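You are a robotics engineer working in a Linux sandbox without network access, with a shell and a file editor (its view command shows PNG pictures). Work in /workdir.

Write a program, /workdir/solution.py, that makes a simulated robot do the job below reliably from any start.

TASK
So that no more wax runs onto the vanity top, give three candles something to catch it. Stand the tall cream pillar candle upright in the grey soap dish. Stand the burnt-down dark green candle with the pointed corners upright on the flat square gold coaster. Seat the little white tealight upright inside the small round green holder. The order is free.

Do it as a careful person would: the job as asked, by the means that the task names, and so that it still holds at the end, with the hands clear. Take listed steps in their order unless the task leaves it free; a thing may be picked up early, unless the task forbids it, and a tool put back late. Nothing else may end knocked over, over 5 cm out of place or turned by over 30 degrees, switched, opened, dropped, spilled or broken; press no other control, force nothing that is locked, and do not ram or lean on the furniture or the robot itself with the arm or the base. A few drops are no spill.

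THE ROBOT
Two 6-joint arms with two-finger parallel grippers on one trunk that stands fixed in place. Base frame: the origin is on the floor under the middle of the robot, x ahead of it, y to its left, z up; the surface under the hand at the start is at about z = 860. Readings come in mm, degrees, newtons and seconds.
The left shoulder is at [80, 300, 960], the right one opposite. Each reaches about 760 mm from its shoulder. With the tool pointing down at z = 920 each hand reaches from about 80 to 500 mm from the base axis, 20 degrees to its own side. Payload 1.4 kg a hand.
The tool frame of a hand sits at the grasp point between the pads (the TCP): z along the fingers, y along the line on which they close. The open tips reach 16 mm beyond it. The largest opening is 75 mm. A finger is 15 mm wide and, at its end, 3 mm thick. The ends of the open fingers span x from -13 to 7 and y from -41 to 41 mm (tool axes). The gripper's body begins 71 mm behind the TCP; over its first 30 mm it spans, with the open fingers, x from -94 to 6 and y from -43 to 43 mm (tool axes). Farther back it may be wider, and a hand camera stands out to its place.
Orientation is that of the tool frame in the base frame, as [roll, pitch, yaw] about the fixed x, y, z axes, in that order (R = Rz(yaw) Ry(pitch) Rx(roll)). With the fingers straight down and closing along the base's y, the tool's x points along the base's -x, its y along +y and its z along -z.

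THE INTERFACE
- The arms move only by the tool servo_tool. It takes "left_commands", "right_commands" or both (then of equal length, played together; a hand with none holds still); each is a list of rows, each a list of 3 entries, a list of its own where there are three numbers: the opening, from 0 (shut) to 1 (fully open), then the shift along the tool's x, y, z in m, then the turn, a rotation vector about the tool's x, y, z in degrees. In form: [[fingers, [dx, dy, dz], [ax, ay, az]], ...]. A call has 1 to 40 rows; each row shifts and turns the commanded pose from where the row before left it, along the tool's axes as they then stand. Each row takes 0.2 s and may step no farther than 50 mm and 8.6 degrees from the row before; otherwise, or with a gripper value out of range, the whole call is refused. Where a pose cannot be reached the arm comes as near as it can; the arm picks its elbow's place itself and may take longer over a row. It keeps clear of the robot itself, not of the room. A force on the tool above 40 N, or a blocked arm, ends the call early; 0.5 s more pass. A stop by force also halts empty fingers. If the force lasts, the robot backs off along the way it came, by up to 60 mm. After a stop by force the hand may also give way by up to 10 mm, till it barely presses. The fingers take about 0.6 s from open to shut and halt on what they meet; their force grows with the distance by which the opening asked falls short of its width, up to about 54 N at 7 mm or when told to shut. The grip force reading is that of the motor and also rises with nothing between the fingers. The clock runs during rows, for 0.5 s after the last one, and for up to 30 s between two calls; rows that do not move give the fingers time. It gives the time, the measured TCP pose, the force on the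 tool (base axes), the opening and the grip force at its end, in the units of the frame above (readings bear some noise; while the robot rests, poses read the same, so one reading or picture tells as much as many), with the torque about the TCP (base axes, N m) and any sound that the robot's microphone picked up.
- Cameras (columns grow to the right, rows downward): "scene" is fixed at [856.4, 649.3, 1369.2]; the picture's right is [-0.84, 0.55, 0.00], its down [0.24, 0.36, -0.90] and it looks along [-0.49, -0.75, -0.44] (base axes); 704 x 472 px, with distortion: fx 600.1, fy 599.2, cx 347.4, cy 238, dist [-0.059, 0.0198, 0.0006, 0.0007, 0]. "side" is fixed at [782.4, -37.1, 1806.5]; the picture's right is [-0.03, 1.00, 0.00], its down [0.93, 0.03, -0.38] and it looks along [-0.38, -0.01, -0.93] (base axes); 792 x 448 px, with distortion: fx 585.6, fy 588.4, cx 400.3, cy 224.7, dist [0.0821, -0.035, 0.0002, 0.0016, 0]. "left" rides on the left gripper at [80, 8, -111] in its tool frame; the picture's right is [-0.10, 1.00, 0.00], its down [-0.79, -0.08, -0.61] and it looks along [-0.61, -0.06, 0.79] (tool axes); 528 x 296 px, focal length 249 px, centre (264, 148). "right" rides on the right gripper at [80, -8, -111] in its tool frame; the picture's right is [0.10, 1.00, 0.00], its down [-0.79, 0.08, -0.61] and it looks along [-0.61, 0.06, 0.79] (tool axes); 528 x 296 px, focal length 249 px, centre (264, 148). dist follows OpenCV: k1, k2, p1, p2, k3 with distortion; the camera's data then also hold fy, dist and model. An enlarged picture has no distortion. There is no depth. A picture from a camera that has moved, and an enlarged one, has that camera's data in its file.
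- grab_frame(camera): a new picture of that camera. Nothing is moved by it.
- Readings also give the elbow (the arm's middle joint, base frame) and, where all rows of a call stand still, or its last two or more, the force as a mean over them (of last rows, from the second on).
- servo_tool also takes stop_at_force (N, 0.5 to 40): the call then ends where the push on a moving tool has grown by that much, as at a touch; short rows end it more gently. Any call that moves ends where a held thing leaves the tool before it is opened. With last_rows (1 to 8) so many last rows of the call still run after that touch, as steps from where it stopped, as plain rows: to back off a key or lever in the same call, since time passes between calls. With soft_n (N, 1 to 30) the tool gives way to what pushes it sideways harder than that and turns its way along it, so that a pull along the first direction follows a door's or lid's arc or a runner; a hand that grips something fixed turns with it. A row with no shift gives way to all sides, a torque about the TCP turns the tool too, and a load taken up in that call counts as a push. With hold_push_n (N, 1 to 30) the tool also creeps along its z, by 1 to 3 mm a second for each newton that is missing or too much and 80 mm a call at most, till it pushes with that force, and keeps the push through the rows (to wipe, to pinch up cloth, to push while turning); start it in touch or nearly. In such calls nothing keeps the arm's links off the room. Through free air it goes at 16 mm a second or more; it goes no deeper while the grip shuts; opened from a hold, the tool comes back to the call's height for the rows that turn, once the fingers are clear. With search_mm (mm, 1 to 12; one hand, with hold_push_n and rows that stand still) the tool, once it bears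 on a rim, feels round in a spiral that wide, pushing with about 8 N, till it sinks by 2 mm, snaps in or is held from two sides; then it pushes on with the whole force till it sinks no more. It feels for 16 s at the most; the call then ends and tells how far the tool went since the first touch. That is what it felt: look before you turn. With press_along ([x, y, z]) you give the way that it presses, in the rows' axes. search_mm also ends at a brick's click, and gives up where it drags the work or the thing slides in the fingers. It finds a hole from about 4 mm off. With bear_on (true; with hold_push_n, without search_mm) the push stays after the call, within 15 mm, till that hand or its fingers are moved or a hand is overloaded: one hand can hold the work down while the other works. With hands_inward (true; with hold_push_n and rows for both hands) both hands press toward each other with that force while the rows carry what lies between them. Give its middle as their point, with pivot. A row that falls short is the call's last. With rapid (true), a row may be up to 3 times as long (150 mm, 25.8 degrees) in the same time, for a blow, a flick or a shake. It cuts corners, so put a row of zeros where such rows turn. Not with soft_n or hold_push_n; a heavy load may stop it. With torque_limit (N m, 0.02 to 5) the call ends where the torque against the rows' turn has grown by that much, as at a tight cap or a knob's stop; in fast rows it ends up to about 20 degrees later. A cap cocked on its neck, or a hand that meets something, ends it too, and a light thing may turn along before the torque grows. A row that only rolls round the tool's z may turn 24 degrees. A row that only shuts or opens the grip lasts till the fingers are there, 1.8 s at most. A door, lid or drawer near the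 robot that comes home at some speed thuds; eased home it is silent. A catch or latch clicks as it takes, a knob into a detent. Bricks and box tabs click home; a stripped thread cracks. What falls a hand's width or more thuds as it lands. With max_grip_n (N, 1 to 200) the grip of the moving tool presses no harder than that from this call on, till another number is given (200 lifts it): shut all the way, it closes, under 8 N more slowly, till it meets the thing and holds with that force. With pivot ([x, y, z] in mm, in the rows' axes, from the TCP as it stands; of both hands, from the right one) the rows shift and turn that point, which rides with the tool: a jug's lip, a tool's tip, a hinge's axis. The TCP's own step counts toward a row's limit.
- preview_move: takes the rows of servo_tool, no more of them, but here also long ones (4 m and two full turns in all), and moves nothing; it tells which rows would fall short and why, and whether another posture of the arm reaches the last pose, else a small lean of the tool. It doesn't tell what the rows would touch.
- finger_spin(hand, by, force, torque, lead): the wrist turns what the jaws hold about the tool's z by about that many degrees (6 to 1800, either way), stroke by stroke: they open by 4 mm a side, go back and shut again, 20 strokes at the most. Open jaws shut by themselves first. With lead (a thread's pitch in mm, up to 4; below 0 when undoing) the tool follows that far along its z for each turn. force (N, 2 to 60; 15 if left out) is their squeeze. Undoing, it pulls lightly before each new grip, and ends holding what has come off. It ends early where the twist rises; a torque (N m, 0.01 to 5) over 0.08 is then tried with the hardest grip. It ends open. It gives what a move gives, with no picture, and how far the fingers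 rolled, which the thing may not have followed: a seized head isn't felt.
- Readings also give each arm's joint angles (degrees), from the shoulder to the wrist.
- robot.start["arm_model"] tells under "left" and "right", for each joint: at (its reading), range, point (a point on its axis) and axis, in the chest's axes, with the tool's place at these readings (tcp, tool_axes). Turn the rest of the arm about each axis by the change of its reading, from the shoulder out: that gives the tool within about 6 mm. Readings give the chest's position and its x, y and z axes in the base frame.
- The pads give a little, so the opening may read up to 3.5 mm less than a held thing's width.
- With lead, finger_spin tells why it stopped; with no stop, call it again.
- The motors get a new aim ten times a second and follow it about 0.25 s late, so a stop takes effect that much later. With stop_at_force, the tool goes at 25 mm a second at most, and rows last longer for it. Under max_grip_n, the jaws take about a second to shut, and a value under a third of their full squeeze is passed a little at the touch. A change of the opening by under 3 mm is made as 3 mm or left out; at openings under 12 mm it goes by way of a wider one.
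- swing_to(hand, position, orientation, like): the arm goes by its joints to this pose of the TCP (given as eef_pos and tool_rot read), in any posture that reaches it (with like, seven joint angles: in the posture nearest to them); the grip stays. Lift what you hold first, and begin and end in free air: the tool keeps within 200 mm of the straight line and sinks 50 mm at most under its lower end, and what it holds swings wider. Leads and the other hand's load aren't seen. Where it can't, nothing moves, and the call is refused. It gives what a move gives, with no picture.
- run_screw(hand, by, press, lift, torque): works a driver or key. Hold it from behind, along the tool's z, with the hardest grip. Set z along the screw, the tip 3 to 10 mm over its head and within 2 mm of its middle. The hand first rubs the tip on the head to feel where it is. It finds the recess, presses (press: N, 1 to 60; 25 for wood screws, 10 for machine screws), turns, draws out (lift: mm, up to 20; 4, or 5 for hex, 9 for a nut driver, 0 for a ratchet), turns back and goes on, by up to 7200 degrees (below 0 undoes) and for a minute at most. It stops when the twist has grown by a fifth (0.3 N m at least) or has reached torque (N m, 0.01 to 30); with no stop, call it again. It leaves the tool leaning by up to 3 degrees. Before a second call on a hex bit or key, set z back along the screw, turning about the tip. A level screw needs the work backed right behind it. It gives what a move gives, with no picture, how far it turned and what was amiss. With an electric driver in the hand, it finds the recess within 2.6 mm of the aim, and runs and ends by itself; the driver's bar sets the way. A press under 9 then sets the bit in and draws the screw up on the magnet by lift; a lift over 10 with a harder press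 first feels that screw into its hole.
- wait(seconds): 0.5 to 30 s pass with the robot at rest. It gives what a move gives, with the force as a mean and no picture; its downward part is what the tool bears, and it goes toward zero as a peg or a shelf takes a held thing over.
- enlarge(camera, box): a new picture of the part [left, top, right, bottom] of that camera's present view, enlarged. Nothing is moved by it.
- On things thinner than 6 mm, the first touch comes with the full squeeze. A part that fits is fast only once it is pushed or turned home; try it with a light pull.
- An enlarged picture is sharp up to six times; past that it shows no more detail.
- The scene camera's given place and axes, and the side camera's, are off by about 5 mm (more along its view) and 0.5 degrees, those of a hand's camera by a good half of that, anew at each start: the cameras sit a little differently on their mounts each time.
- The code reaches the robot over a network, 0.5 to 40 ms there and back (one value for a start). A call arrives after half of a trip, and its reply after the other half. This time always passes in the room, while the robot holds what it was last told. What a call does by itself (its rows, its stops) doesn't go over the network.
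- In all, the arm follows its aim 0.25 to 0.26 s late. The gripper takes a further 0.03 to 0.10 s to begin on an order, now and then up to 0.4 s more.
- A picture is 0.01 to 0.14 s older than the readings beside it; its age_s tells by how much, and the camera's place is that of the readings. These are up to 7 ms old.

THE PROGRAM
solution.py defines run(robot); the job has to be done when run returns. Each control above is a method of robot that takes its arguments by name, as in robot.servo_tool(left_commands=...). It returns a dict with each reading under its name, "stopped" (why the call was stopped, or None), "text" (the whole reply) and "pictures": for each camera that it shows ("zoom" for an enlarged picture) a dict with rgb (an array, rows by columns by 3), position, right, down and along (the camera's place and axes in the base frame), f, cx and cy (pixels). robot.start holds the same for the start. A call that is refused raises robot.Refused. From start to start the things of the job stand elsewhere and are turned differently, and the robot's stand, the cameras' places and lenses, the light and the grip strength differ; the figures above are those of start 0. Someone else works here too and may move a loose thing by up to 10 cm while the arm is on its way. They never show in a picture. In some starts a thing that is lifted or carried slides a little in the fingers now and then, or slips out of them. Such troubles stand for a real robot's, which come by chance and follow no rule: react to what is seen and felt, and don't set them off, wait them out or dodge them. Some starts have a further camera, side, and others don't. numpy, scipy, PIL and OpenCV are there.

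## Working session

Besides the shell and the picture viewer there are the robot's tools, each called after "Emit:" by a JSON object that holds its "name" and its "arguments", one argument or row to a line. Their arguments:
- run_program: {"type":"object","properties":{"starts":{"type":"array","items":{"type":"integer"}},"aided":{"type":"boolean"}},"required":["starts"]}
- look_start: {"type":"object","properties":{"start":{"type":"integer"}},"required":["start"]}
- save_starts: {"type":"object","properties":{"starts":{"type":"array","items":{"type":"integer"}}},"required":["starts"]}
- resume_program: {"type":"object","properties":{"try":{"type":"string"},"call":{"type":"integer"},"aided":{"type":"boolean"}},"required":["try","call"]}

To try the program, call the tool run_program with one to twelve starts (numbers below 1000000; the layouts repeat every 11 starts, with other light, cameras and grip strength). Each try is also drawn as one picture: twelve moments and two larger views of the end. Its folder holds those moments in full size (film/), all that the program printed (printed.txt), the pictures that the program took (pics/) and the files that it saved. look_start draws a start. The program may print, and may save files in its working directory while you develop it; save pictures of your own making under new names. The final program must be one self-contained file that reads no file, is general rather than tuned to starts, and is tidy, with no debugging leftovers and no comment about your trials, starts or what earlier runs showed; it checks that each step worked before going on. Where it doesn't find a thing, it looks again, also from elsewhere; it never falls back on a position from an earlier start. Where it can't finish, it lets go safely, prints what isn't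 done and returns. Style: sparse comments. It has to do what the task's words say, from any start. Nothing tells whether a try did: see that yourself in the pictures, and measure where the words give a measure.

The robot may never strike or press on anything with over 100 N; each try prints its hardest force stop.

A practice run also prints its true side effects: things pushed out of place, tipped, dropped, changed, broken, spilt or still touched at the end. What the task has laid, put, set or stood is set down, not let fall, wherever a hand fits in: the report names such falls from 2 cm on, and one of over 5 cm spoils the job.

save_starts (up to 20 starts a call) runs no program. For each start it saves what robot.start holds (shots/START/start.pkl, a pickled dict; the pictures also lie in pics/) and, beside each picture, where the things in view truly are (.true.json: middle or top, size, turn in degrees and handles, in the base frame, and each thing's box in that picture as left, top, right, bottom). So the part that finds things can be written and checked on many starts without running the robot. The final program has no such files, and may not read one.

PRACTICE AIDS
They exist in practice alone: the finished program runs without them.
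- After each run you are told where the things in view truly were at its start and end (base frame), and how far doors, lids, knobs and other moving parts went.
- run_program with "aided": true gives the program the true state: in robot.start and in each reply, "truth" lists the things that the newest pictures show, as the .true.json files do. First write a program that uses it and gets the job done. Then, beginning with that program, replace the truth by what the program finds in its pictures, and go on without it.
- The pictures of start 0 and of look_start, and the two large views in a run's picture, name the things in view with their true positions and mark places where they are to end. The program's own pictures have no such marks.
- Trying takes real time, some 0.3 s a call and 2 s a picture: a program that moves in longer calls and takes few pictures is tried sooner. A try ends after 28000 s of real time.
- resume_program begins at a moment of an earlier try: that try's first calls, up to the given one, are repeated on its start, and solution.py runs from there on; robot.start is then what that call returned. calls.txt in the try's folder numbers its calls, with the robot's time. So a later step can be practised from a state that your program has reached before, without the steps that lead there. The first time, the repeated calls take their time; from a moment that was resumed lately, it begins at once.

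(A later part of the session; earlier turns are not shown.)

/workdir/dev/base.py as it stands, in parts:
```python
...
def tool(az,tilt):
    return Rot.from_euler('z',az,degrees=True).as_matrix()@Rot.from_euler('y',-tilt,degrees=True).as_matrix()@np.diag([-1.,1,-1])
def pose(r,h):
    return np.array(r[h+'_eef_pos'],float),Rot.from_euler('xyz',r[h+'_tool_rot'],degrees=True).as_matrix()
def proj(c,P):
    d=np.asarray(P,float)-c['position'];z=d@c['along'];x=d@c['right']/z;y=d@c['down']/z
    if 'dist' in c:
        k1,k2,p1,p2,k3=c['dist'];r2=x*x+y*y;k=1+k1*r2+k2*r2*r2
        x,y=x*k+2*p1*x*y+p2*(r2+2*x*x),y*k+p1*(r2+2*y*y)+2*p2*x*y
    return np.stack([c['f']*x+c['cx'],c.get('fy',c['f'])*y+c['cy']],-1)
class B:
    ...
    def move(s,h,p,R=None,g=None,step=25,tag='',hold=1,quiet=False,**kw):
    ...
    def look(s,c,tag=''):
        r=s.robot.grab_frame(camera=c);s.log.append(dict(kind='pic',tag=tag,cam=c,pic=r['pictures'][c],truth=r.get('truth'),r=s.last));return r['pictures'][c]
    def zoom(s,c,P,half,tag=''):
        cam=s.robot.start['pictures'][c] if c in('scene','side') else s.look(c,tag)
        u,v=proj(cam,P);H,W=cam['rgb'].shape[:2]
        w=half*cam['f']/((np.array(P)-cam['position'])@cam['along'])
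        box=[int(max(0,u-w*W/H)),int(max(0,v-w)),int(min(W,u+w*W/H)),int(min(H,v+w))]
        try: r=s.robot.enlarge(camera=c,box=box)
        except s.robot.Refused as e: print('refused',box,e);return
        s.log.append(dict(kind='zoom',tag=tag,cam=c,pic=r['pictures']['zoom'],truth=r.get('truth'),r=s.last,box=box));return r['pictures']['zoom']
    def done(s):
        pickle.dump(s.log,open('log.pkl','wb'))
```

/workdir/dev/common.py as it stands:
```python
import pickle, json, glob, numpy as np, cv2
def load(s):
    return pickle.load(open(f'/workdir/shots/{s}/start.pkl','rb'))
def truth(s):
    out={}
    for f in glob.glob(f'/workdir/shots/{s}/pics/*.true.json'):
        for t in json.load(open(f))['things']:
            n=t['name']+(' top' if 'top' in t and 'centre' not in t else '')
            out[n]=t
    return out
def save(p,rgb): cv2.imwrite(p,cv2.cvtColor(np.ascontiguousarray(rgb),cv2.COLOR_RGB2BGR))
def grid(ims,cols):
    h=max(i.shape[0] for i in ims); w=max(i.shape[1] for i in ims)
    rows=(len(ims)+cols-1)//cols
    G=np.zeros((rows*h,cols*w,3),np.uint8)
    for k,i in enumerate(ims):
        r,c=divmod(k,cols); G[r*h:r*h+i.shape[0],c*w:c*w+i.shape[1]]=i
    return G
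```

Emit:
{"name": "run_program", "arguments": {
  "starts": [2,8,17],
  "aided": true
}}

```text
start 2: the program ran to its end; ended at 103 s after 136 calls; force stops 0; side effects: none; picture: runs/004_start2/film.png
truly, at the start (base frame, mm): pillar candle middle [617.0, 147.0, 919.0], turned 16.0 degrees; soap dish middle [480.0, 365.0, 872.0], turned 75.0 degrees; burnt-down candle middle [600.0, 18.0, 892.0], turned -90.0 degrees; candle coaster middle [540.0, -120.0, 861.0], turned -90.0 degrees; tealight middle [476.0, -37.0, 868.0], turned 27.0 degrees; tealight holder top [462.0, 138.0, 868.0], turned 155.0 degrees; lighter safety slide middle [440.0, -384.0, 882.0], slid to 0.0 (shut 0.0, open 10.0); candle lighter middle [440.0, -454.0, 870.0], turned -90.0 degrees; lighter button middle [440.0, -434.0, 884.0], slid to -0.0 (shut 0.0, open 5.0); plastic scraper middle [520.0, -385.0, 867.0], turned -90.0 degrees; tealight holder middle [462.0, 138.0, 873.0], turned 155.0 degrees; small dish middle [655.0, -245.0, 875.0], turned -90.0 degrees; corner cabinet drawer middle [650.0, -405.0, 737.0], slid to 0.0 (shut 0.0, open 615.0); candle snuffer middle [713.0, 240.0, 877.0], turned 88.0 degrees; hair dryer middle [716.0, -489.0, 883.0], turned -90.0 degrees; top vanity drawer middle [651.0, 130.0, 742.0], slid to 0.0 (shut 0.0, open 615.0)
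truly, at the end (base frame, mm): pillar candle middle [617.0, 147.0, 919.0], turned 16.0 degrees; soap dish middle [480.0, 365.0, 872.0], turned 75.0 degrees; burnt-down candle middle [600.0, 18.0, 892.0], turned -90.0 degrees; candle coaster middle [540.0, -120.0, 861.0], turned -90.0 degrees; tealight middle [476.0, -37.0, 868.0], turned 27.0 degrees; tealight holder top [462.0, 138.0, 868.0], turned 155.0 degrees; lighter safety slide middle [440.0, -384.0, 882.0], slid to 0.0 (shut 0.0, open 10.0); candle lighter middle [440.0, -454.0, 870.0], turned -90.0 degrees; lighter button middle [440.0, -434.0, 884.0], slid to -0.0 (shut 0.0, open 5.0); plastic scraper middle [520.0, -385.0, 867.0], turned -90.0 degrees; tealight holder middle [462.0, 138.0, 873.0], turned 155.0 degrees; small dish middle [655.0, -245.0, 875.0], turned -90.0 degrees; hair dryer middle [716.0, -489.0, 883.0], turned -90.0 degrees; face cloth middle [468.0, 698.0, 863.0], its own corners [[375.0, 795.0, 863.0], [369.0, 611.0, 864.0], [555.0, 604.0, 863.0], [560.0, 788.0, 863.0]], 100% lying open
truly, parts that move: lighter safety slide slides from 0 (shut) to 10 (open) mm: 0 at the start, 0 to 0 on the way, 0 at the end; lighter button slides from 0 (shut) to 5 (open) mm: -0 at the start, -0 to -0 on the way, -0 at the end; corner cabinet drawer slides from 0 (shut) to 615 (open) mm: 0 at the start, 0 to 0 on the way, 0 at the end; top vanity drawer slides from 0 (shut) to 615 (open) mm: 0 at the start, 0 to 0 on the way, 0 at the end; cool shot button slides from 0 (shut) to 4 (open) mm: -0 at the start, -0 to -0 on the way, -0 at the end; hair dryer switch slides from 0 (shut) to 28 (open) mm: 0 at the start, 0 to 0 on the way, 0 at the end; soap pump slides from 0 (shut) to 9 (open) mm: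 -0 at the start, -0 to -0 on the way, -0 at the end

start 8: the program ran to its end; ended at 101 s after 136 calls; force stops 0; side effects: none; picture: runs/004_start8/film.png
truly, at the start (base frame, mm): pillar candle middle [552.0, 197.0, 919.0], turned -169.0 degrees; soap dish middle [473.0, 333.0, 872.0], turned -21.0 degrees; burnt-down candle middle [550.0, 18.0, 892.0], turned -90.0 degrees; candle coaster middle [490.0, -120.0, 861.0], turned -90.0 degrees; tealight middle [326.0, 106.0, 868.0], turned -107.0 degrees; tealight holder top [392.0, -17.0, 868.0], turned -96.0 degrees; candle lighter middle [390.0, -454.0, 870.0], turned -90.0 degrees; lighter button middle [390.0, -434.0, 884.0], slid to -0.0 (shut 0.0, open 5.0); plastic scraper middle [470.0, -385.0, 867.0], turned -90.0 degrees; tealight holder middle [392.0, -17.0, 873.0], turned -96.0 degrees; small dish middle [605.0, -245.0, 875.0], turned -90.0 degrees; corner cabinet drawer middle [600.0, -405.0, 737.0], slid to 0.0 (shut 0.0, open 615.0); candle snuffer middle [663.0, 240.0, 877.0], turned 88.0 degrees; hair dryer middle [666.0, -489.0, 883.0], turned -90.0 degrees; top vanity drawer middle [601.0, 130.0, 742.0], slid to 0.0 (shut 0.0, open 615.0); cool shot button middle [651.0, -508.0, 887.0], slid to -0.0 (shut 0.0, open 4.0)
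truly, at the end (base frame, mm): pillar candle middle [552.0, 197.0, 919.0], turned -169.0 degrees; soap dish middle [473.0, 333.0, 872.0], turned -21.0 degrees; burnt-down candle middle [550.0, 18.0, 892.0], turned -90.0 degrees; candle coaster middle [490.0, -120.0, 861.0], turned -90.0 degrees; tealight middle [326.0, 106.0, 868.0], turned -107.0 degrees; tealight holder top [392.0, -17.0, 868.0], turned -96.0 degrees; lighter safety slide middle [390.0, -384.0, 882.0], slid to 0.0 (shut 0.0, open 10.0); candle lighter middle [390.0, -454.0, 870.0], turned -90.0 degrees; lighter button middle [390.0, -434.0, 884.0], slid to -0.0 (shut 0.0, open 5.0); plastic scraper middle [470.0, -385.0, 867.0], turned -90.0 degrees; small dish middle [605.0, -245.0, 875.0], turned -90.0 degrees; tealight holder middle [392.0, -17.0, 873.0], turned -96.0 degrees; hair dryer middle [666.0, -489.0, 883.0], turned -90.0 degrees; candle snuffer middle [663.0, 240.0, 877.0], turned 88.0 degrees; cool shot button middle [651.0, -508.0, 887.0], slid to -0.0 (shut 0.0, open 4.0); face cloth middle [418.0, 698.0, 863.0], its own corners [[325.0, 795.0, 863.0], [319.0, 611.0, 864.0], [505.0, 604.0, 863.0], [510.0, 788.0, 863.0]], 100% lying open
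truly, parts that move: lighter button slides from 0 (shut) to 5 (open) mm: -0 at the start, -0 to -0 on the way, -0 at the end; corner cabinet drawer slides from 0 (shut) to 615 (open) mm: 0 at the start, 0 to 0 on the way, 0 at the end; top vanity drawer slides from 0 (shut) to 615 (open) mm: 0 at the start, 0 to 0 on the way, 0 at the end; cool shot button slides from 0 (shut) to 4 (open) mm: -0 at the start, -0 to -0 on the way, -0 at the end; lighter safety slide slides from 0 (shut) to 10 (open) mm: 0 at the start, 0 to 0 on the way, 0 at the end; soap pump slides from 0 (shut) to 9 (open) mm: -0 at the start, -0 to -0 on the way, -0 at the end

start 17: the program ran to its end; ended at 109 s after 136 calls; force stops 0; side effects: none; picture: runs/004_start17/film.png
truly, at the start (base frame, mm): pillar candle middle [589.0, 153.0, 919.0], turned -69.0 degrees; soap dish middle [458.0, 224.0, 872.0], turned -176.0 degrees; burnt-down candle middle [600.0, -32.0, 892.0], turned -90.0 degrees; candle coaster middle [540.0, -170.0, 861.0], turned -90.0 degrees; tealight middle [413.0, -188.0, 868.0], turned 28.0 degrees; tealight holder top [403.0, 22.0, 868.0], turned -78.0 degrees; lighter safety slide middle [440.0, -434.0, 882.0], slid to 0.0 (shut 0.0, open 10.0); candle lighter middle [440.0, -504.0, 870.0], turned -90.0 degrees; plastic scraper middle [520.0, -435.0, 867.0], turned -90.0 degrees; small dish middle [655.0, -295.0, 875.0], turned -90.0 degrees; tealight holder middle [403.0, 22.0, 873.0], turned -78.0 degrees; corner cabinet drawer middle [650.0, -455.0, 737.0], slid to 0.0 (shut 0.0, open 615.0); hair dryer middle [716.0, -539.0, 883.0], turned -90.0 degrees; face cloth middle [468.0, 648.0, 863.0], its own corners [[375.0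, 745.0, 863.0], [369.0, 561.0, 864.0], [555.0, 554.0, 863.0], [560.0, 738.0, 863.0]], 100% lying open; bath oil bottle middle [789.0, -291.0, 919.0], turned -125.0 degrees; cool shot button middle [701.0, -558.0, 887.0], slid to -0.0 (shut 0.0, open 4.0)
truly, at the end (base frame, mm): pillar candle middle [589.0, 153.0, 919.0], turned -69.0 degrees; soap dish middle [458.0, 224.0, 872.0], turned -176.0 degrees; burnt-down candle middle [600.0, -32.0, 892.0], turned -90.0 degrees; candle coaster middle [540.0, -170.0, 861.0], turned -90.0 degrees; tealight middle [413.0, -188.0, 868.0], turned 28.0 degrees; tealight holder top [403.0, 22.0, 868.0], turned -78.0 degrees; lighter safety slide middle [440.0, -434.0, 882.0], slid to 0.0 (shut 0.0, open 10.0); candle lighter middle [440.0, -504.0, 870.0], turned -90.0 degrees; lighter button middle [440.0, -484.0, 884.0], slid to -0.0 (shut 0.0, open 5.0); plastic scraper middle [520.0, -435.0, 867.0], turned -90.0 degrees; tealight holder middle [403.0, 22.0, 873.0], turned -78.0 degrees; small dish middle [655.0, -295.0, 875.0], turned -90.0 degrees; face cloth middle [468.0, 648.0, 863.0], its own corners [[375.0, 745.0, 863.0], [369.0, 561.0, 864.0], [555.0, 554.0, 863.0], [560.0, 738.0, 863.0]], 100% lying open
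truly, parts that move: lighter safety slide slides from 0 (shut) to 10 (open) mm: 0 at the start, 0 to 0 on the way, 0 at the end; corner cabinet drawer slides from 0 (shut) to 615 (open) mm: 0 at the start, 0 to 0 on the way, 0 at the end; cool shot button slides from 0 (shut) to 4 (open) mm: -0 at the start, -0 to -0 on the way, -0 at the end; lighter button slides from 0 (shut) to 5 (open) mm: -0 at the start, -0 to -0 on the way, -0 at the end; top vanity drawer slides from 0 (shut) to 615 (open) mm: 0 at the start, 0 to 0 on the way, 0 at the end; soap pump slides from 0 (shut) to 9 (open) mm: -0 at the start, -0 to -0 on the way, -0 at the end
```

```bash
cd /workdir/dev; cat > vis0.py <<'E'
import numpy as np, cv2, pickle
from scipy.spatial.transform import Rotation as Rot
from scipy import ndimage
from base import proj, pose, tool
from common import *
def ring(a,b,c,z,n=12):
    P=[]
    for k,(sx,sy) in enumerate([(1,1),(-1,1),(-1,-1),(1,-1)]):
        t=np.radians(90*k+np.linspace(0,90,n+1)[:-1 if a==c and b==c else None])
        P.append(np.c_[sx*(a-c)+c*np.cos(t),sy*(b-c)+c*np.sin(t),np.full(len(t),z)])
    return np.vstack(P)
def circ(r,z): return ring(r,r,r,z)
M={'pillar candle':[circ(34,1),circ(34,115)],
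   'soap dish':[ring(54,36,20,1),ring(62.5,45,26,24)],
   'candle coaster':[ring(32,32,.3,0,1),ring(32,32,.3,2,1)],
   'tealight':[circ(19,15)],
   'tealight holder':[circ(29.5,2),circ(29.5,26)],
   'burnt-down candle':[ring(30,30,8,0),ring(28,28,8,28)]}
def world(rings,t):
    R=Rot.from_euler('z',t['yaw'],degrees=True).as_matrix()
    return np.vstack(rings)@R.T+[t['centre'][0],t['centre'][1],860]
def draw(img,cam,P,col=(255,0,0),k=1):
    if ((P-cam['position'])@cam['along']).min()<20: return
    uv=proj(cam,P)
    h=cv2.convexHull(uv.astype(np.float32))[:,0]
    cv2.polylines(img,[np.round((h*k-.5)*16).astype(np.int32)],True,col,1,cv2.LINE_AA,4)
E
python3 -c "
from vis0 import *
ims=[]
for s in (2,8,17):
  L=pickle.load(open(f'../runs/004_start{s}/log.pkl','rb'));T=truth(s)
  E=[e for e in L if e['kind']=='pic' and e['tag']=='cal']
  for e in E[1:32:8]:
    im=e['pic']['rgb'].copy()
    for n in M: draw(im,e['pic'],world(M[n],T[n]))
    for t in e['truth']:
        if 'box' in t and t['name'] in M: cv2.rectangle(im,tuple(t['box'][:2]),tuple(t['box'][2:]),(0,0,255),1)
    ims.append(im[:220])
save('/tmp/a.png',grid(ims,3))
"
```

```text
(no output)
```

View /tmp/a.png

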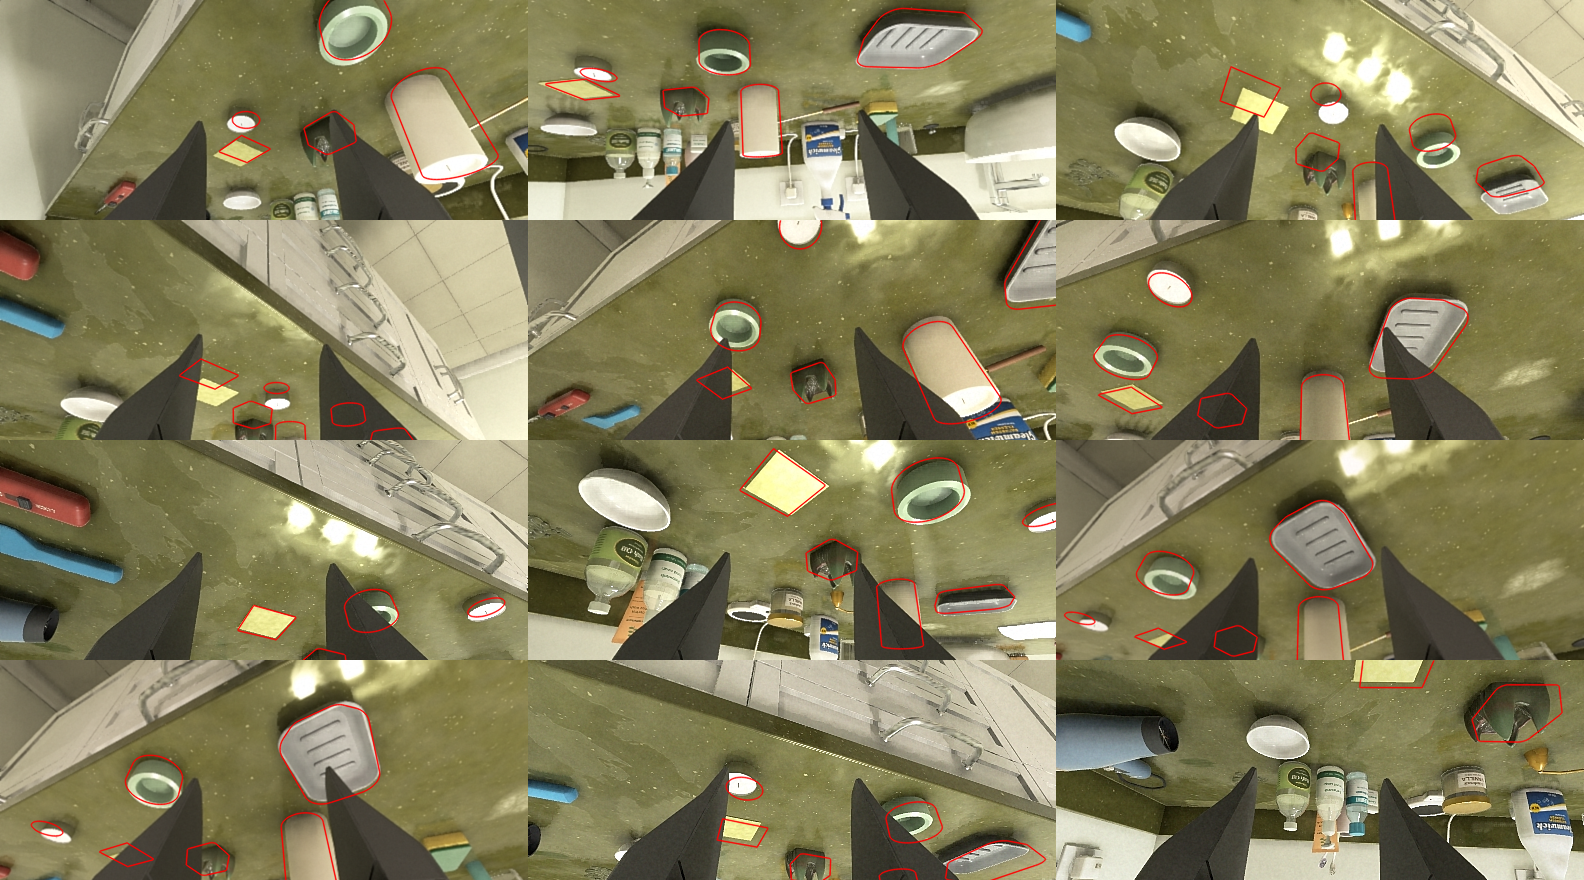

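```bash
cd /workdir/dev; cat > fit0.py <<'E'
from vis0 import *
from scipy.optimize import least_squares
def hull_samples(cam,P,spacing=3,nmax=120):
    if ((P-cam['position'])@cam['along']).min()<20: return None
    uv=proj(cam,P)
    i=cv2.convexHull(uv.astype(np.float32),returnPoints=False)[:,0]
    a=uv[i];b=np.roll(a,-1,0);L=np.linalg.norm(b-a,axis=1);c=np.r_[0,np.cumsum(L)]
    n=int(np.clip(c[-1]/spacing,16,nmax));s=(np.arange(n)+.5)/n*c[-1]
    k=np.searchsorted(c,s)-1;t=((s-c[k])/L[k])[:,None]
    X=P[i][k]*(1-t)+np.roll(P[i],-1,0)[k]*t
    d=(b-a)[k]/L[k][:,None];N=np.c_[d[:,1],-d[:,0]]
    if ((a[k]-a.mean(0))*N).sum()<0:N=-N
    return X,N
def samp(img,uv):
    sh=uv.shape[:-1]
    m=(uv.reshape(-1,sh[-1],2)-.5).astype(np.float32)
    return cv2.remap(img,m[...,0],m[...,1],cv2.INTER_LINEAR,borderMode=cv2.BORDER_REPLICATE).reshape(sh+img.shape[2:])
def moved(cam,x):
    R=Rot.from_rotvec(x[:3],degrees=True).as_matrix();c=dict(cam)
    for k in('right','down','along'):c[k]=R@cam[k]
    c['position']=cam['position']+x[3:];return c
def fingermask(rgb):
    g=cv2.GaussianBlur(rgb,(0,0),1).astype(float)
    m=((g.max(2)<85)&(g.max(2)-g.min(2)<22)).astype(np.uint8);m[:100]=0
    m=cv2.morphologyEx(m,cv2.MORPH_OPEN,np.ones((3,3)))
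    return m
FM=np.zeros((296,528),np.uint8)
cv2.fillPoly(FM,[np.array([[198,108],[212,120],[214,225],[316,225],[316,110],[330,104],[375,170],[470,230],[430,296],[110,296],[65,240],[160,170]])],1)
def camfit(cam,objs,x0=None):
    img=np.log(cv2.GaussianBlur(cam['rgb'].astype(np.float32),(0,0),.7)+12);H,W=img.shape[:2]
    def pts(c):
        o=[(hull_samples(c,P),j) for j,P in enumerate(objs)];o=[(a,j) for a,j in o if a]
        X=np.vstack([a[0] for a,j in o]);N=np.vstack([a[1] for a,j in o]);J=np.concatenate([[j]*len(a[0]) for a,j in o])
        return X,N,J
    def ok(uv): 
        return (uv[...,0]>3)&(uv[...,0]<W-3)&(uv[...,1]>3)&(uv[...,1]<H-3)&(samp(FM,uv if uv.ndim>2 else uv[None]).reshape(uv.shape[:-1])==0)
    x=np.zeros(6) if x0 is None else x0.copy()
    if x0 is None:
        X,N,J=pts(cam);best=-1
        big=cv2.GaussianBlur(img,(0,0),1.5)
        for a in np.arange(-6,6.1,.5):
          for r in (-3,-1.5,0,1.5,3):
            xs=[np.r_[a*cam['right']+b*cam['down']+r*cam['along'],0,0,0] for b in np.arange(-4,4.1,.5)]
            uv=np.array([proj(moved(cam,q),X) for q in xs])
            s=(np.minimum(np.linalg.norm(samp(big,uv+2*N)-samp(big,uv-2*N),axis=-1),.7)*ok(uv)).sum(1)
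            if s.max()>best:best=s.max();x=xs[s.argmax()]
    for L,sig in((6,2),(4,1.5),(3,1),(2.5,.6),(2,.4),(2,.4)):
        c=moved(cam,x);X,N,J=pts(c);uv=proj(c,X);k=ok(uv);X,N,uv,J=X[k],N[k],uv[k],J[k]
        if len(X)<30:return None
        t=np.arange(-L,L+.01,.25);q=uv[:,None]+t[None,:,None]*N[:,None]
        lin=np.exp(img)
        g=np.linalg.norm(samp(lin,q+.6*N[:,None])-samp(lin,q-.6*N[:,None]),axis=-1)
        j=g.argmax(1);w=np.minimum(g.max(1)/25,1)*((j>0)&(j<len(t)-1));tgt=uv+t[j,None]*N
        f=lambda y:np.r_[w*((proj(moved(cam,y),X)-tgt)*N).sum(1),y[:3]/30,y[3:]/100]
        r=least_squares(f,x,loss='cauchy',f_scale=sig);x=r.x
    res=r.fun[:len(w)]/np.maximum(w,1e-6)
    C=np.linalg.inv(r.jac.T@r.jac)*.25
    good=(abs(res)<.8)&(w>.3)
    return x,np.sqrt(np.diag(C)),good.mean(),len(set(J[good])),{j:np.median(res[(J==j)&(w>.3)]) for j in set(J[w>.3])}
if __name__=='__main__':
  out={}
  for s in (2,8,17):
    L=pickle.load(open(f'../runs/004_start{s}/log.pkl','rb'));T=truth(s)
    objs=[world(M[n],T[n]) for n in M]
    for i,e in enumerate(L):
      if e['kind']=='pic' and e['tag'] in('cal','small'):
        o=camfit(e['pic'],objs)
        out[s,i]=o
  pickle.dump(out,open('camfit.pkl','wb'))
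E
time python3 fit0.py; python3 -c "
from fit0 import *
np.set_printoptions(precision=1,suppress=True,linewidth=200)
out=pickle.load(open('camfit.pkl','rb'))
for s in (2,8,17):
    L=pickle.load(open(f'../runs/004_start{s}/log.pkl','rb'))
    for (s_,i),o in out.items():
        if s_!=s or o is None or o[2]<.5 or o[3]<3 or o[1][3:].max()>1.0: continue
        e=L[i];h=e['cam'];p,R=pose(e['r'],h);x=o[0]
        Re=Rot.from_rotvec(x[:3],degrees=True).as_matrix()
        dt=e['pic']['position']+x[3:]+Re@(p-e['pic']['position'])-p
        if e['tag']=='small' and s!=2: continue
        print(s,h[0],e['tag'][0],np.round(e['r'][h+'_joint angles']).astype(int)[[0,1,3,4,5,6]],'rot(tool)',R.T@x[:3],'tcp(w)',dt,'%.2f'%o[2])
"
```

```text
2 l c [14 17 75 80 89 -7] rot(tool) [-1.5  0.2 -1.7] tcp(w) [-1.5 -1.7  0. ] 0.86
2 l s [14 17 75 80 89 -8] rot(tool) [-1.4  0.2 -1.4] tcp(w) [-2.1 -3.3 -0. ] 0.87
2 l s [14 17 75 80 89 -7] rot(tool) [-1.4  0.2 -1.6] tcp(w) [-1.1 -1.4  0. ] 0.86
2 l s [14 18 73 82 89 -7] rot(tool) [-1.5  0.3 -1.6] tcp(w) [-1.3 -1.4 -0.1] 0.91
2 l s [14 18 75 80 89 -7] rot(tool) [-1.5  0.4 -1.5] tcp(w) [-1.3 -2.2 -0.3] 0.90
2 l c [32 15 80 65 86 -9] rot(tool) [-1.6  0.7 -1.5] tcp(w) [-0.7 -0.4 -3.3] 0.90
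2 l c [ 37   7  89  70  86 -16] rot(tool) [-1.6  0.8 -1.5] tcp(w) [-0.2  0.8 -3.7] 0.91
2 l c [ 8  0 97 72 91  6] rot(tool) [-1.1 -0.3 -1.3] tcp(w) [-0.9 -2.5 -1.4] 0.86
2 l c [ 32 -13 112  39  87  -3] rot(tool) [-1.3  0.6 -1.2] tcp(w) [-0.2  0.5 -3.8] 0.88
2 l c [ 27   9  89  56  85 -10] rot(tool) [-1.5  0.7 -1.4] tcp(w) [-1.2 -0.6 -2.8] 0.83
2 l c [24  6 90 54 93  5] rot(tool) [-1.2  0.2 -0.9] tcp(w) [-0.8 -2.5 -2.1] 0.85
2 l s [23  6 90 54 93  5] rot(tool) [-1.1  0.4 -0.9] tcp(w) [-0.1 -1.9 -2.1] 0.85
2 l s [23  6 90 54 93  5] rot(tool) [-1.2  0.3 -1.1] tcp(w) [ 0.5  0.1 -2.2] 0.83
2 l s [23  6 88 56 93  5] rot(tool) [-1.2  0.1 -1.2] tcp(w) [-0.1 -0.6 -3. ] 0.88
2 l s [24  6 90 54 93  5] rot(tool) [-1.2  0.2 -1.2] tcp(w) [ 0.5 -0.3 -2.6] 0.86
2 l c [ 23 -26 124  41 105  16] rot(tool) [-1.  -0.3 -0.9] tcp(w) [-0.8 -2.2 -2. ] 0.75
2 l c [ 10  -7 103  64  90   0] rot(tool) [-1.3 -0.2 -1.4] tcp(w) [-2.2 -2.9 -1.6] 0.91
2 l c [38 16 74 80 91  4] rot(tool) [-2.1  0.1 -1.5] tcp(w) [-0.5 -0.8 -3.3] 0.89
2 l c [12  2 94 69 88 -9] rot(tool) [-1.4  0.3 -1.3] tcp(w) [-1.6 -2.5 -1.2] 0.90
2 l s [ 11   2  95  69  88 -11] rot(tool) [-1.3  0.4 -1.3] tcp(w) [-2.  -2.1 -0.8] 0.88
2 l s [ 12   2  95  69  88 -10] rot(tool) [-1.4  0.3 -1.5] tcp(w) [-1.5 -0.6 -0.8] 0.91
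2 l s [ 12   2  93  70  88 -10] rot(tool) [-1.3  0.4 -1.5] tcp(w) [-1.2 -0.8 -0.4] 0.89
2 l s [ 12   2  94  69  88 -10] rot(tool) [-1.3  0.4 -1.5] tcp(w) [-1.4 -1.2 -0.6] 0.89
2 l c [12 10 85 76 90  0] rot(tool) [-1.4 -0.2 -1.4] tcp(w) [-1.7 -3.6 -1.1] 0.83
2 l c [ 20   1  97  53  81 -16] rot(tool) [-1.2  0.8 -1.4] tcp(w) [-1.6  0.1 -2.3] 0.85
2 r c [13  6 97 34 95  6] rot(tool) [ 0.7  3.8 -0.7] tcp(w) [-12.3  -3.5  -9.6] 0.70
2 r c [12  6 96 43 87 -4] rot(tool) [-0.2  4.2  0.2] tcp(w) [-10.9  -5.5  -7.3] 0.77
8 l c [37 16 75 78 93 14] rot(tool) [-0.5 -1.3  0.3] tcp(w) [ 1.  -1.  -0.5] 0.80
8 l c [ 13  16  79  76  88 -15] rot(tool) [-0.5 -1.   0.5] tcp(w) [ 1.2 -0.6  2.7] 0.90
8 l c [ 23   4 102  38  97   9] rot(tool) [ 0.5 -0.5  0.9] tcp(w) [-0.1  0.3  3.5] 0.77
8 l c [12 12 84 73 94 16] rot(tool) [-0.  -1.3  0.4] tcp(w) [ 0.5 -0.6  2.7] 0.74
8 l c [25 11 87 64 96 19] rot(tool) [ 0.1 -1.   0.5] tcp(w) [0.9 1.4 2.6] 0.82
8 l c [15  9 86 62 91  1] rot(tool) [ 0.  -0.7  0.8] tcp(w) [ 1.7 -0.2  3. ] 0.86
8 l c [38 14 86 44 95  7] rot(tool) [-0.  -0.6  0.8] tcp(w) [-0.3  1.3  2.6] 0.64
8 l c [ 10  -2 101  68  90  -1] rot(tool) [-0.2 -1.4  0.4] tcp(w) [ 0.3 -0.5  1.9] 0.86
8 l c [22 10 88 62 97 18] rot(tool) [ 0.2 -0.9  0.5] tcp(w) [1.  1.5 3.1] 0.81
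8 l c [31 16 80 77 90 -2] rot(tool) [-0.7 -1.1  0.2] tcp(w) [ 1.3 -0.9  0.7] 0.85
8 l c [30 -3 97 69 87 -9] rot(tool) [-0.6 -0.7  0.8] tcp(w) [ 0.2 -1.6  2.1] 0.87
8 l c [17  6 89 67 92  7] rot(tool) [ 0.  -1.   0.7] tcp(w) [ 0.2 -0.4  3. ] 0.90
8 l c [ 23  -8 108  48  92   3] rot(tool) [ 0.  -0.8  0.7] tcp(w) [0.9 1.7 3.3] 0.86
8 l c [15  5 89 74 92  6] rot(tool) [-0.1 -1.1  0.5] tcp(w) [ 1.  -0.3  2.4] 0.83
8 r c [ 30 -28 135  35  85  -6] rot(tool) [ 1.2 -0.9 -0.9] tcp(w) [-1.4 -2.4 -1.4] 0.75
8 r c [ 36 -19 122  44  88  -2] rot(tool) [ 1.3 -0.6 -0.9] tcp(w) [-0.4 -0.8 -0.6] 0.80
8 r c [ 18 -14 122  48  91   2] rot(tool) [ 0.8 -1.3 -0.6] tcp(w) [-2.7 -2.5 -1.8] 0.85
8 r c [ 25 -11 122  36  97  11] rot(tool) [ 0.6 -1.1 -0.6] tcp(w) [-0.4 -0.6 -1.9] 0.75
8 r c [ 21   7  94  49  84 -11] rot(tool) [ 1.4 -1.  -0.7] tcp(w) [-1.7 -2.4 -0.5] 0.73
8 r c [ 32   0 100  46  87  -4] rot(tool) [ 1.2 -0.7 -1.1] tcp(w) [-0.6  0.3 -1.2] 0.67
8 r c [ 26   6 103  58  90   0] rot(tool) [ 1.  -1.  -0.7] tcp(w) [ 0.6 -0.7 -3.3] 0.73
8 r c [  5  12  87  50  78 -18] rot(tool) [ 1.  -0.2 -1. ] tcp(w) [-1.4 -2.5  2.3] 0.63
8 r c [20 12 86 63 92  7] rot(tool) [ 0.7 -0.8 -0.6] tcp(w) [-0.8 -1.2 -0.9] 0.84
8 r c [31 14 90 63 94 19] rot(tool) [ 0.6 -1.1 -0.6] tcp(w) [-0.4 -0.5 -3.1] 0.73
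17 l c [38  4 95 53 99 17] rot(tool) [0.1 0.7 3.2] tcp(w) [1.6 4.2 1.4] 0.85
17 l c [  8   4  94  69  88 -12] rot(tool) [0.3 0.4 3. ] tcp(w) [2.4 0.6 1.7] 0.87
17 l c [25  1 94 71 90  3] rot(tool) [0.1 0.4 2.8] tcp(w) [1.5 2.2 1.6] 0.82
17 l c [ 22  -7 103  54  99  16] rot(tool) [0.2 0.6 3.2] tcp(w) [0.8 3.8 1.3] 0.87
17 l c [ 38  12  90  37 104  15] rot(tool) [0.7 0.9 3.4] tcp(w) [3.  6.3 0.3] 0.75
17 l c [ 24  -4 103  63  93   9] rot(tool) [0.  0.2 3. ] tcp(w) [0.1 1.7 0.9] 0.86
17 l c [22  8 90 70 91  4] rot(tool) [0.1 0.3 2.8] tcp(w) [1.9 3.5 1.4] 0.80
17 l c [  9   0 100  40  86  -6] rot(tool) [0.7 0.7 3.2] tcp(w) [2.8 2.2 0.8] 0.82
17 l c [ 12 -20 119  49  94   7] rot(tool) [0.4 0.3 3. ] tcp(w) [0.3 3.  0.1] 0.84
17 l c [18  5 90 63 92  5] rot(tool) [0.2 0.5 3. ] tcp(w) [1.8 3.5 1.5] 0.88
17 l c [ 18 -15 112  48  81 -13] rot(tool) [-0.   0.5  2.9] tcp(w) [1.2 2.2 1.5] 0.87
17 l c [  8   9  96  34  79 -13] rot(tool) [0.7 0.3 3.2] tcp(w) [ 2.   1.7 -0.2] 0.86
17 r c [ 5 -6 97 75 90  2] rot(tool) [-1.6 -2.  -0.7] tcp(w) [-1.7  0.8  3.4] 0.84
17 r c [ 28  -5 114  54  94  12] rot(tool) [-1.6 -1.6 -0.9] tcp(w) [-1.3  2.7  1.7] 0.63
17 r c [  8 -21 127  40  83 -11] rot(tool) [-1.1 -2.3 -1.3] tcp(w) [-2.9  1.   4.6] 0.71
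17 r c [ 36  16  77  68  86 -13] rot(tool) [-0.3 -1.6 -1.2] tcp(w) [-2.1  4.3  1.5] 0.75
17 r c [ 39 -16 124  38  99  14] rot(tool) [-1.3 -1.5 -1.1] tcp(w) [-4.4  2.4  2.8] 0.67
17 r c [ 30   2 102  36  74 -18] rot(tool) [-2.6  0.1 -0.6] tcp(w) [ 1.8 -2.  16. ] 0.50
17 r c [ 8 15 89 68 90  4] rot(tool) [-1.4 -1.7 -1. ] tcp(w) [-1.6  2.2  4.1] 0.85
17 r c [37  4 97 58 89 -3] rot(tool) [-0.6 -1.8 -1. ] tcp(w) [-3.9  4.   1.5] 0.71
17 r c [38 16 83 68 94 18] rot(tool) [-1.3 -1.4 -0.8] tcp(w) [-2.8  2.9  0.6] 0.79
17 r c [  7  15  72  77  88 -10] rot(tool) [-1.3 -0.3 -0.9] tcp(w) [ 0.4  0.2 13.5] 0.56
17 r c [  6   9 100  63  88 -13] rot(tool) [-1.7 -1.9 -0.8] tcp(w) [-3.6 -0.9  6.3] 0.61
real	1m5.170s
user	0m55.906s
sys	0m0.521s
```

```bash
cd /workdir; cat dev/base.py > solution.py; cat >> solution.py <<'E'
def run(robot):
    b=B(robot)
    N=['pillar candle','soap dish','burnt-down candle','candle coaster','tealight','tealight holder']
    for h,s in(('left',1),('right',-1)):
        b.move(h,b.cmd[h][0]+[-20,0,100],quiet=True);b.move(h,[300,s*330,1030],tool(0,10),quiet=True)
    b.look('scene');b.look('side')
    for n in N:
        t=b.truth[n]
        for c in('scene','side'): b.zoom(c,t['centre'],max(t['size'])*.85,n)
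    for h,s in(('left',1),('right',-1)):
        b.move(h,[400,s*330,1040],tool(s*30,70),quiet=True)
        for g in (1,.75,.5,.25,0):
            b.move(h,b.cmd[h][0],g=g,hold=4,quiet=True);b.look(h,'finger')
            r=robot.enlarge(camera=h,box=[176,90,352,189]);b.log.append(dict(kind='zoom',tag='finger',cam=h,pic=r['pictures']['zoom'],r=b.last))
        b.move(h,[300,s*330,1030],tool(0,10),g=1,quiet=True)
    G=np.array(b.truth['burnt-down candle']['centre']);h='right'
    for az,tilt,back,up in((0,50,40,50),(0,50,0,60),(30,50,40,50),(55,45,40,60),(-15,50,50,60),(20,35,30,90)):
        a=np.radians(az)
        b.move(h,b.cmd[h][0]*[1,1,0]+[0,0,1000],quiet=True)
        P=G+[-back*np.cos(a),-back*np.sin(a),up]
        b.move(h,[P[0],P[1],1000],tool(az,tilt),quiet=True);b.move(h,P);b.zoom(h,G,55,'green')
    b.done()
E
```

```text
(no output)
```

Emit:
{"name": "run_program", "arguments": {
  "starts": [19,11],
  "aided": true
}}

```text
start 19: the program ran to its end; ended at 65 s after 82 calls; force stops 0; side effects: none; picture: runs/005_start19/film.png
truly, at the start (base frame, mm): pillar candle middle [552.0, 197.0, 919.0], turned -169.0 degrees; soap dish middle [473.0, 333.0, 872.0], turned -21.0 degrees; burnt-down candle middle [550.0, 18.0, 892.0], turned -90.0 degrees; candle coaster middle [490.0, -120.0, 861.0], turned -90.0 degrees; tealight middle [326.0, 106.0, 868.0], turned -107.0 degrees; tealight holder top [392.0, -17.0, 868.0], turned -96.0 degrees; candle lighter middle [390.0, -454.0, 870.0], turned -90.0 degrees; lighter button middle [390.0, -434.0, 884.0], slid to -0.0 (shut 0.0, open 5.0); plastic scraper middle [470.0, -385.0, 867.0], turned -90.0 degrees; tealight holder middle [392.0, -17.0, 873.0], turned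 -96.0 degrees; small dish middle [605.0, -245.0, 875.0], turned -90.0 degrees; corner cabinet drawer middle [600.0, -405.0, 737.0], slid to 0.0 (shut 0.0, open 615.0); candle snuffer middle [663.0, 240.0, 877.0], turned 88.0 degrees; top vanity drawer middle [601.0, 130.0, 742.0], slid to 0.0 (shut 0.0, open 615.0); hair dryer middle [666.0, -489.0, 883.0], turned -90.0 degrees; cool shot button middle [651.0, -508.0, 887.0], slid to -0.0 (shut 0.0, open 4.0)
truly, at the end (base frame, mm): pillar candle middle [552.0, 197.0, 919.0], turned -169.0 degrees; soap dish middle [473.0, 333.0, 872.0], turned -21.0 degrees; burnt-down candle middle [550.0, 18.0, 892.0], turned -90.0 degrees; candle coaster middle [490.0, -120.0, 861.0], turned -90.0 degrees; tealight middle [326.0, 106.0, 868.0], turned -107.0 degrees; tealight holder top [392.0, -17.0, 868.0], turned -96.0 degrees; tealight holder middle [392.0, -17.0, 873.0], turned -96.0 degrees; candle lid middle [745.0, 75.0, 923.0], turned -90.0 degrees; jar candle middle [745.0, 75.0, 893.0], turned -90.0 degrees; top vanity drawer middle [601.0, 130.0, 742.0], slid to 0.0 (shut 0.0, open 615.0); mouthwash cap middle [765.0, -120.0, 970.0], turned -130.0 degrees; candle snuffer middle [663.0, 240.0, 877.0], turned 88.0 degrees; mouthwash bottle middle [765.0, -120.0, 918.0], turned -130.0 degrees; small dish middle [605.0, -245.0, 875.0], turned -90.0 degrees; soap pump middle [747.0, -172.0, 1003.0], slid to -0.0 (shut 0.0, open 9.0); hand soap bottle middle [748.0, -172.0, 924.0], turned -117.0 degrees
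truly, parts that move: lighter button slides from 0 (shut) to 5 (open) mm: -0 at the start, -0 to -0 on the way, -0 at the end; corner cabinet drawer slides from 0 (shut) to 615 (open) mm: 0 at the start, 0 to 0 on the way, 0 at the end; top vanity drawer slides from 0 (shut) to 615 (open) mm: 0 at the start, 0 to 0 on the way, 0 at the end; cool shot button slides from 0 (shut) to 4 (open) mm: -0 at the start, -0 to -0 on the way, -0 at the end; lighter safety slide slides from 0 (shut) to 10 (open) mm: 0 at the start, 0 to 0 on the way, 0 at the end; soap pump slides from 0 (shut) to 9 (open) mm: -0 at the start, -0 to -0 on the way, -0 at the end
 right 43.0 err [ 0.7 -0.2  7.2] [ 0.4 -0.4  0.1] F [1.8, -0.3, 1.2] 75.1 0.0 None
 right 46.6 err [-1.8 -0.2 -1.8] [-0.3  0.2 -0.3] F [3.7, 4.1, 1.1] 75.1 0.0 None
 right 50.8 err [ 0.   3.  10.2] [ 0.5 -0.7 -0.3] F [-0.7, -0.1, 2.8] 75.1 0.0 None
 right 55.0 err [-0.6  1.2  6.2] [ 0.2 -0.3 -0.1] F [1.8, 1.5, 1.4] 75.1 0.0 None
 right 60.3 err [  0.3   0.9 -10.2] [-0.9  1.   0.3] F [6.6, 6.6, 1.4] 75.1 0.0 None
 right 64.7 err [-0.2  1.4 -8.6] [-0.9  1.  -0. ] F [6.6, 4.8, 1.3] 75.1 0.0 None

start 11: the program ran to its end; ended at 64 s after 82 calls; force stops 0; side effects: none; picture: runs/005_start11/film.png
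truly, at the start (base frame, mm): pillar candle middle [652.0, 69.0, 919.0], turned 171.0 degrees; soap dish middle [525.0, 165.0, 872.0], turned 53.0 degrees; burnt-down candle middle [650.0, -132.0, 892.0], turned -90.0 degrees; candle coaster middle [590.0, -270.0, 861.0], turned -90.0 degrees; tealight middle [470.0, -287.0, 868.0], turned 102.0 degrees; tealight holder top [552.0, -81.0, 868.0], turned 137.0 degrees; lighter safety slide middle [490.0, -534.0, 882.0], slid to 0.0 (shut 0.0, open 10.0); tealight holder middle [552.0, -81.0, 873.0], turned 137.0 degrees; face cloth middle [518.0, 548.0, 863.0], its own corners [[425.0, 645.0, 863.0], [419.0, 461.0, 864.0], [605.0, 454.0, 863.0], [610.0, 638.0, 863.0]], 100% lying open; candle lighter middle [490.0, -604.0, 870.0], turned -90.0 degrees; plastic scraper middle [570.0, -535.0, 867.0], turned -90.0 degrees; lighter button middle [490.0, -584.0, 884.0], slid to -0.0 (shut 0.0, open 5.0); small dish middle [705.0, -395.0, 875.0], turned -90.0 degrees; corner cabinet drawer middle [700.0, -555.0, 737.0], slid to 0.0 (shut 0.0, open 615.0); candle snuffer middle [763.0, 90.0, 877.0], turned 88.0 degrees; sponge middle [830.0, 250.0, 876.0]
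truly, at the end (base frame, mm): pillar candle middle [652.0, 69.0, 919.0], turned 171.0 degrees; soap dish middle [525.0, 165.0, 872.0], turned 53.0 degrees; burnt-down candle middle [650.0, -132.0, 892.0], turned -90.0 degrees; candle coaster middle [590.0, -270.0, 861.0], turned -90.0 degrees; tealight middle [470.0, -287.0, 868.0], turned 102.0 degrees; tealight holder top [552.0, -81.0, 868.0], turned 137.0 degrees; tealight holder middle [552.0, -81.0, 873.0], turned 137.0 degrees; candle lid middle [845.0, -75.0, 923.0], turned -90.0 degrees; jar candle middle [845.0, -75.0, 893.0], turned -90.0 degrees; candle snuffer middle [763.0, 90.0, 877.0], turned 88.0 degrees; mouthwash cap middle [865.0, -270.0, 970.0], turned -130.0 degrees; mouthwash bottle middle [865.0, -270.0, 918.0], turned -130.0 degrees; small dish middle [705.0, -395.0, 875.0], turned -90.0 degrees; soap pump middle [847.0, -322.0, 1003.0], slid to -0.0 (shut 0.0, open 9.0); hand soap bottle middle [848.0, -322.0, 924.0], turned -117.0 degrees; bath oil cap middle [839.0, -391.0, 975.0], turned -125.0 degrees
truly, parts that move: lighter safety slide slides from 0 (shut) to 10 (open) mm: 0 at the start, 0 to 0 on the way, 0 at the end; lighter button slides from 0 (shut) to 5 (open) mm: -0 at the start, -0 to -0 on the way, -0 at the end; corner cabinet drawer slides from 0 (shut) to 615 (open) mm: 0 at the start, 0 to 0 on the way, 0 at the end; top vanity drawer slides from 0 (shut) to 615 (open) mm: 0 at the start, 0 to 0 on the way, 0 at the end; soap pump slides from 0 (shut) to 9 (open) mm: -0 at the start, -0 to -0 on the way, -0 at the end; candle warmer switch slides from 0 (shut) to 17 (open) mm: 0 at the start, 0 to 0 on the way, 0 at the end
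 right 42.6 err [1.5 1.7 8.6] [ 0.4 -0.3  0.1] F [0.5, -0.3, 1.1] 75.0 0.0 None
 right 46.2 err [ -0.7   0.6 -14.5] [-0.5  1.5 -0. ] F [8.6, 4.3, 0.7] 75.0 0.1 None
 right 50.4 err [ 0.9 -0.3  3.2] [ 0.  -0.2 -0.2] F [1.8, 1.0, 1.8] 75.0 0.2 None
 right 54.6 err [ -2.5   1.  -13.2] [-0.2  1.1 -2.4] F [9.0, 1.0, -0.1] 75.0 0.0 None
 right 60.0 err [2.1 1.5 6.1] [ 0.7 -0.6 -2.1] F [2.3, 0.4, 1.9] 75.0 0.1 None
 right 64.0 err [ -7.2   5.  -13.1] [-0.4 -1.4 -7.5] F [3.9, 0.7, 0.9] 75.0 0.0 None
```

```bash
cd /workdir/dev; python3 -c "
from common import *
ims=[];f=[]
for s in (19,11):
  L=pickle.load(open(f'../runs/005_start{s}/log.pkl','rb'))
  Z=[e for e in L if e['kind']=='zoom' and e['tag'] in('green','burnt-down candle')]
  def crop(i): w=i.shape[1];h=i.shape[0];i=cv2.resize(i[:,(w-h)//2:(w+h)//2],(330,330),interpolation=cv2.INTER_AREA);return i
  ims+=[crop(e['pic']['rgb'])[::-1,::-1] if e['tag']=='green' else crop(e['pic']['rgb']) for e in Z]
  f+=[e['pic']['rgb'] for e in L if e['tag']=='finger']
save('/tmp/a.png',grid(ims,4))
save('/tmp/b.png',grid([f[0],f[4],f[8],f[1],f[5],f[9]],3))
"
```

```text
(no output)
```

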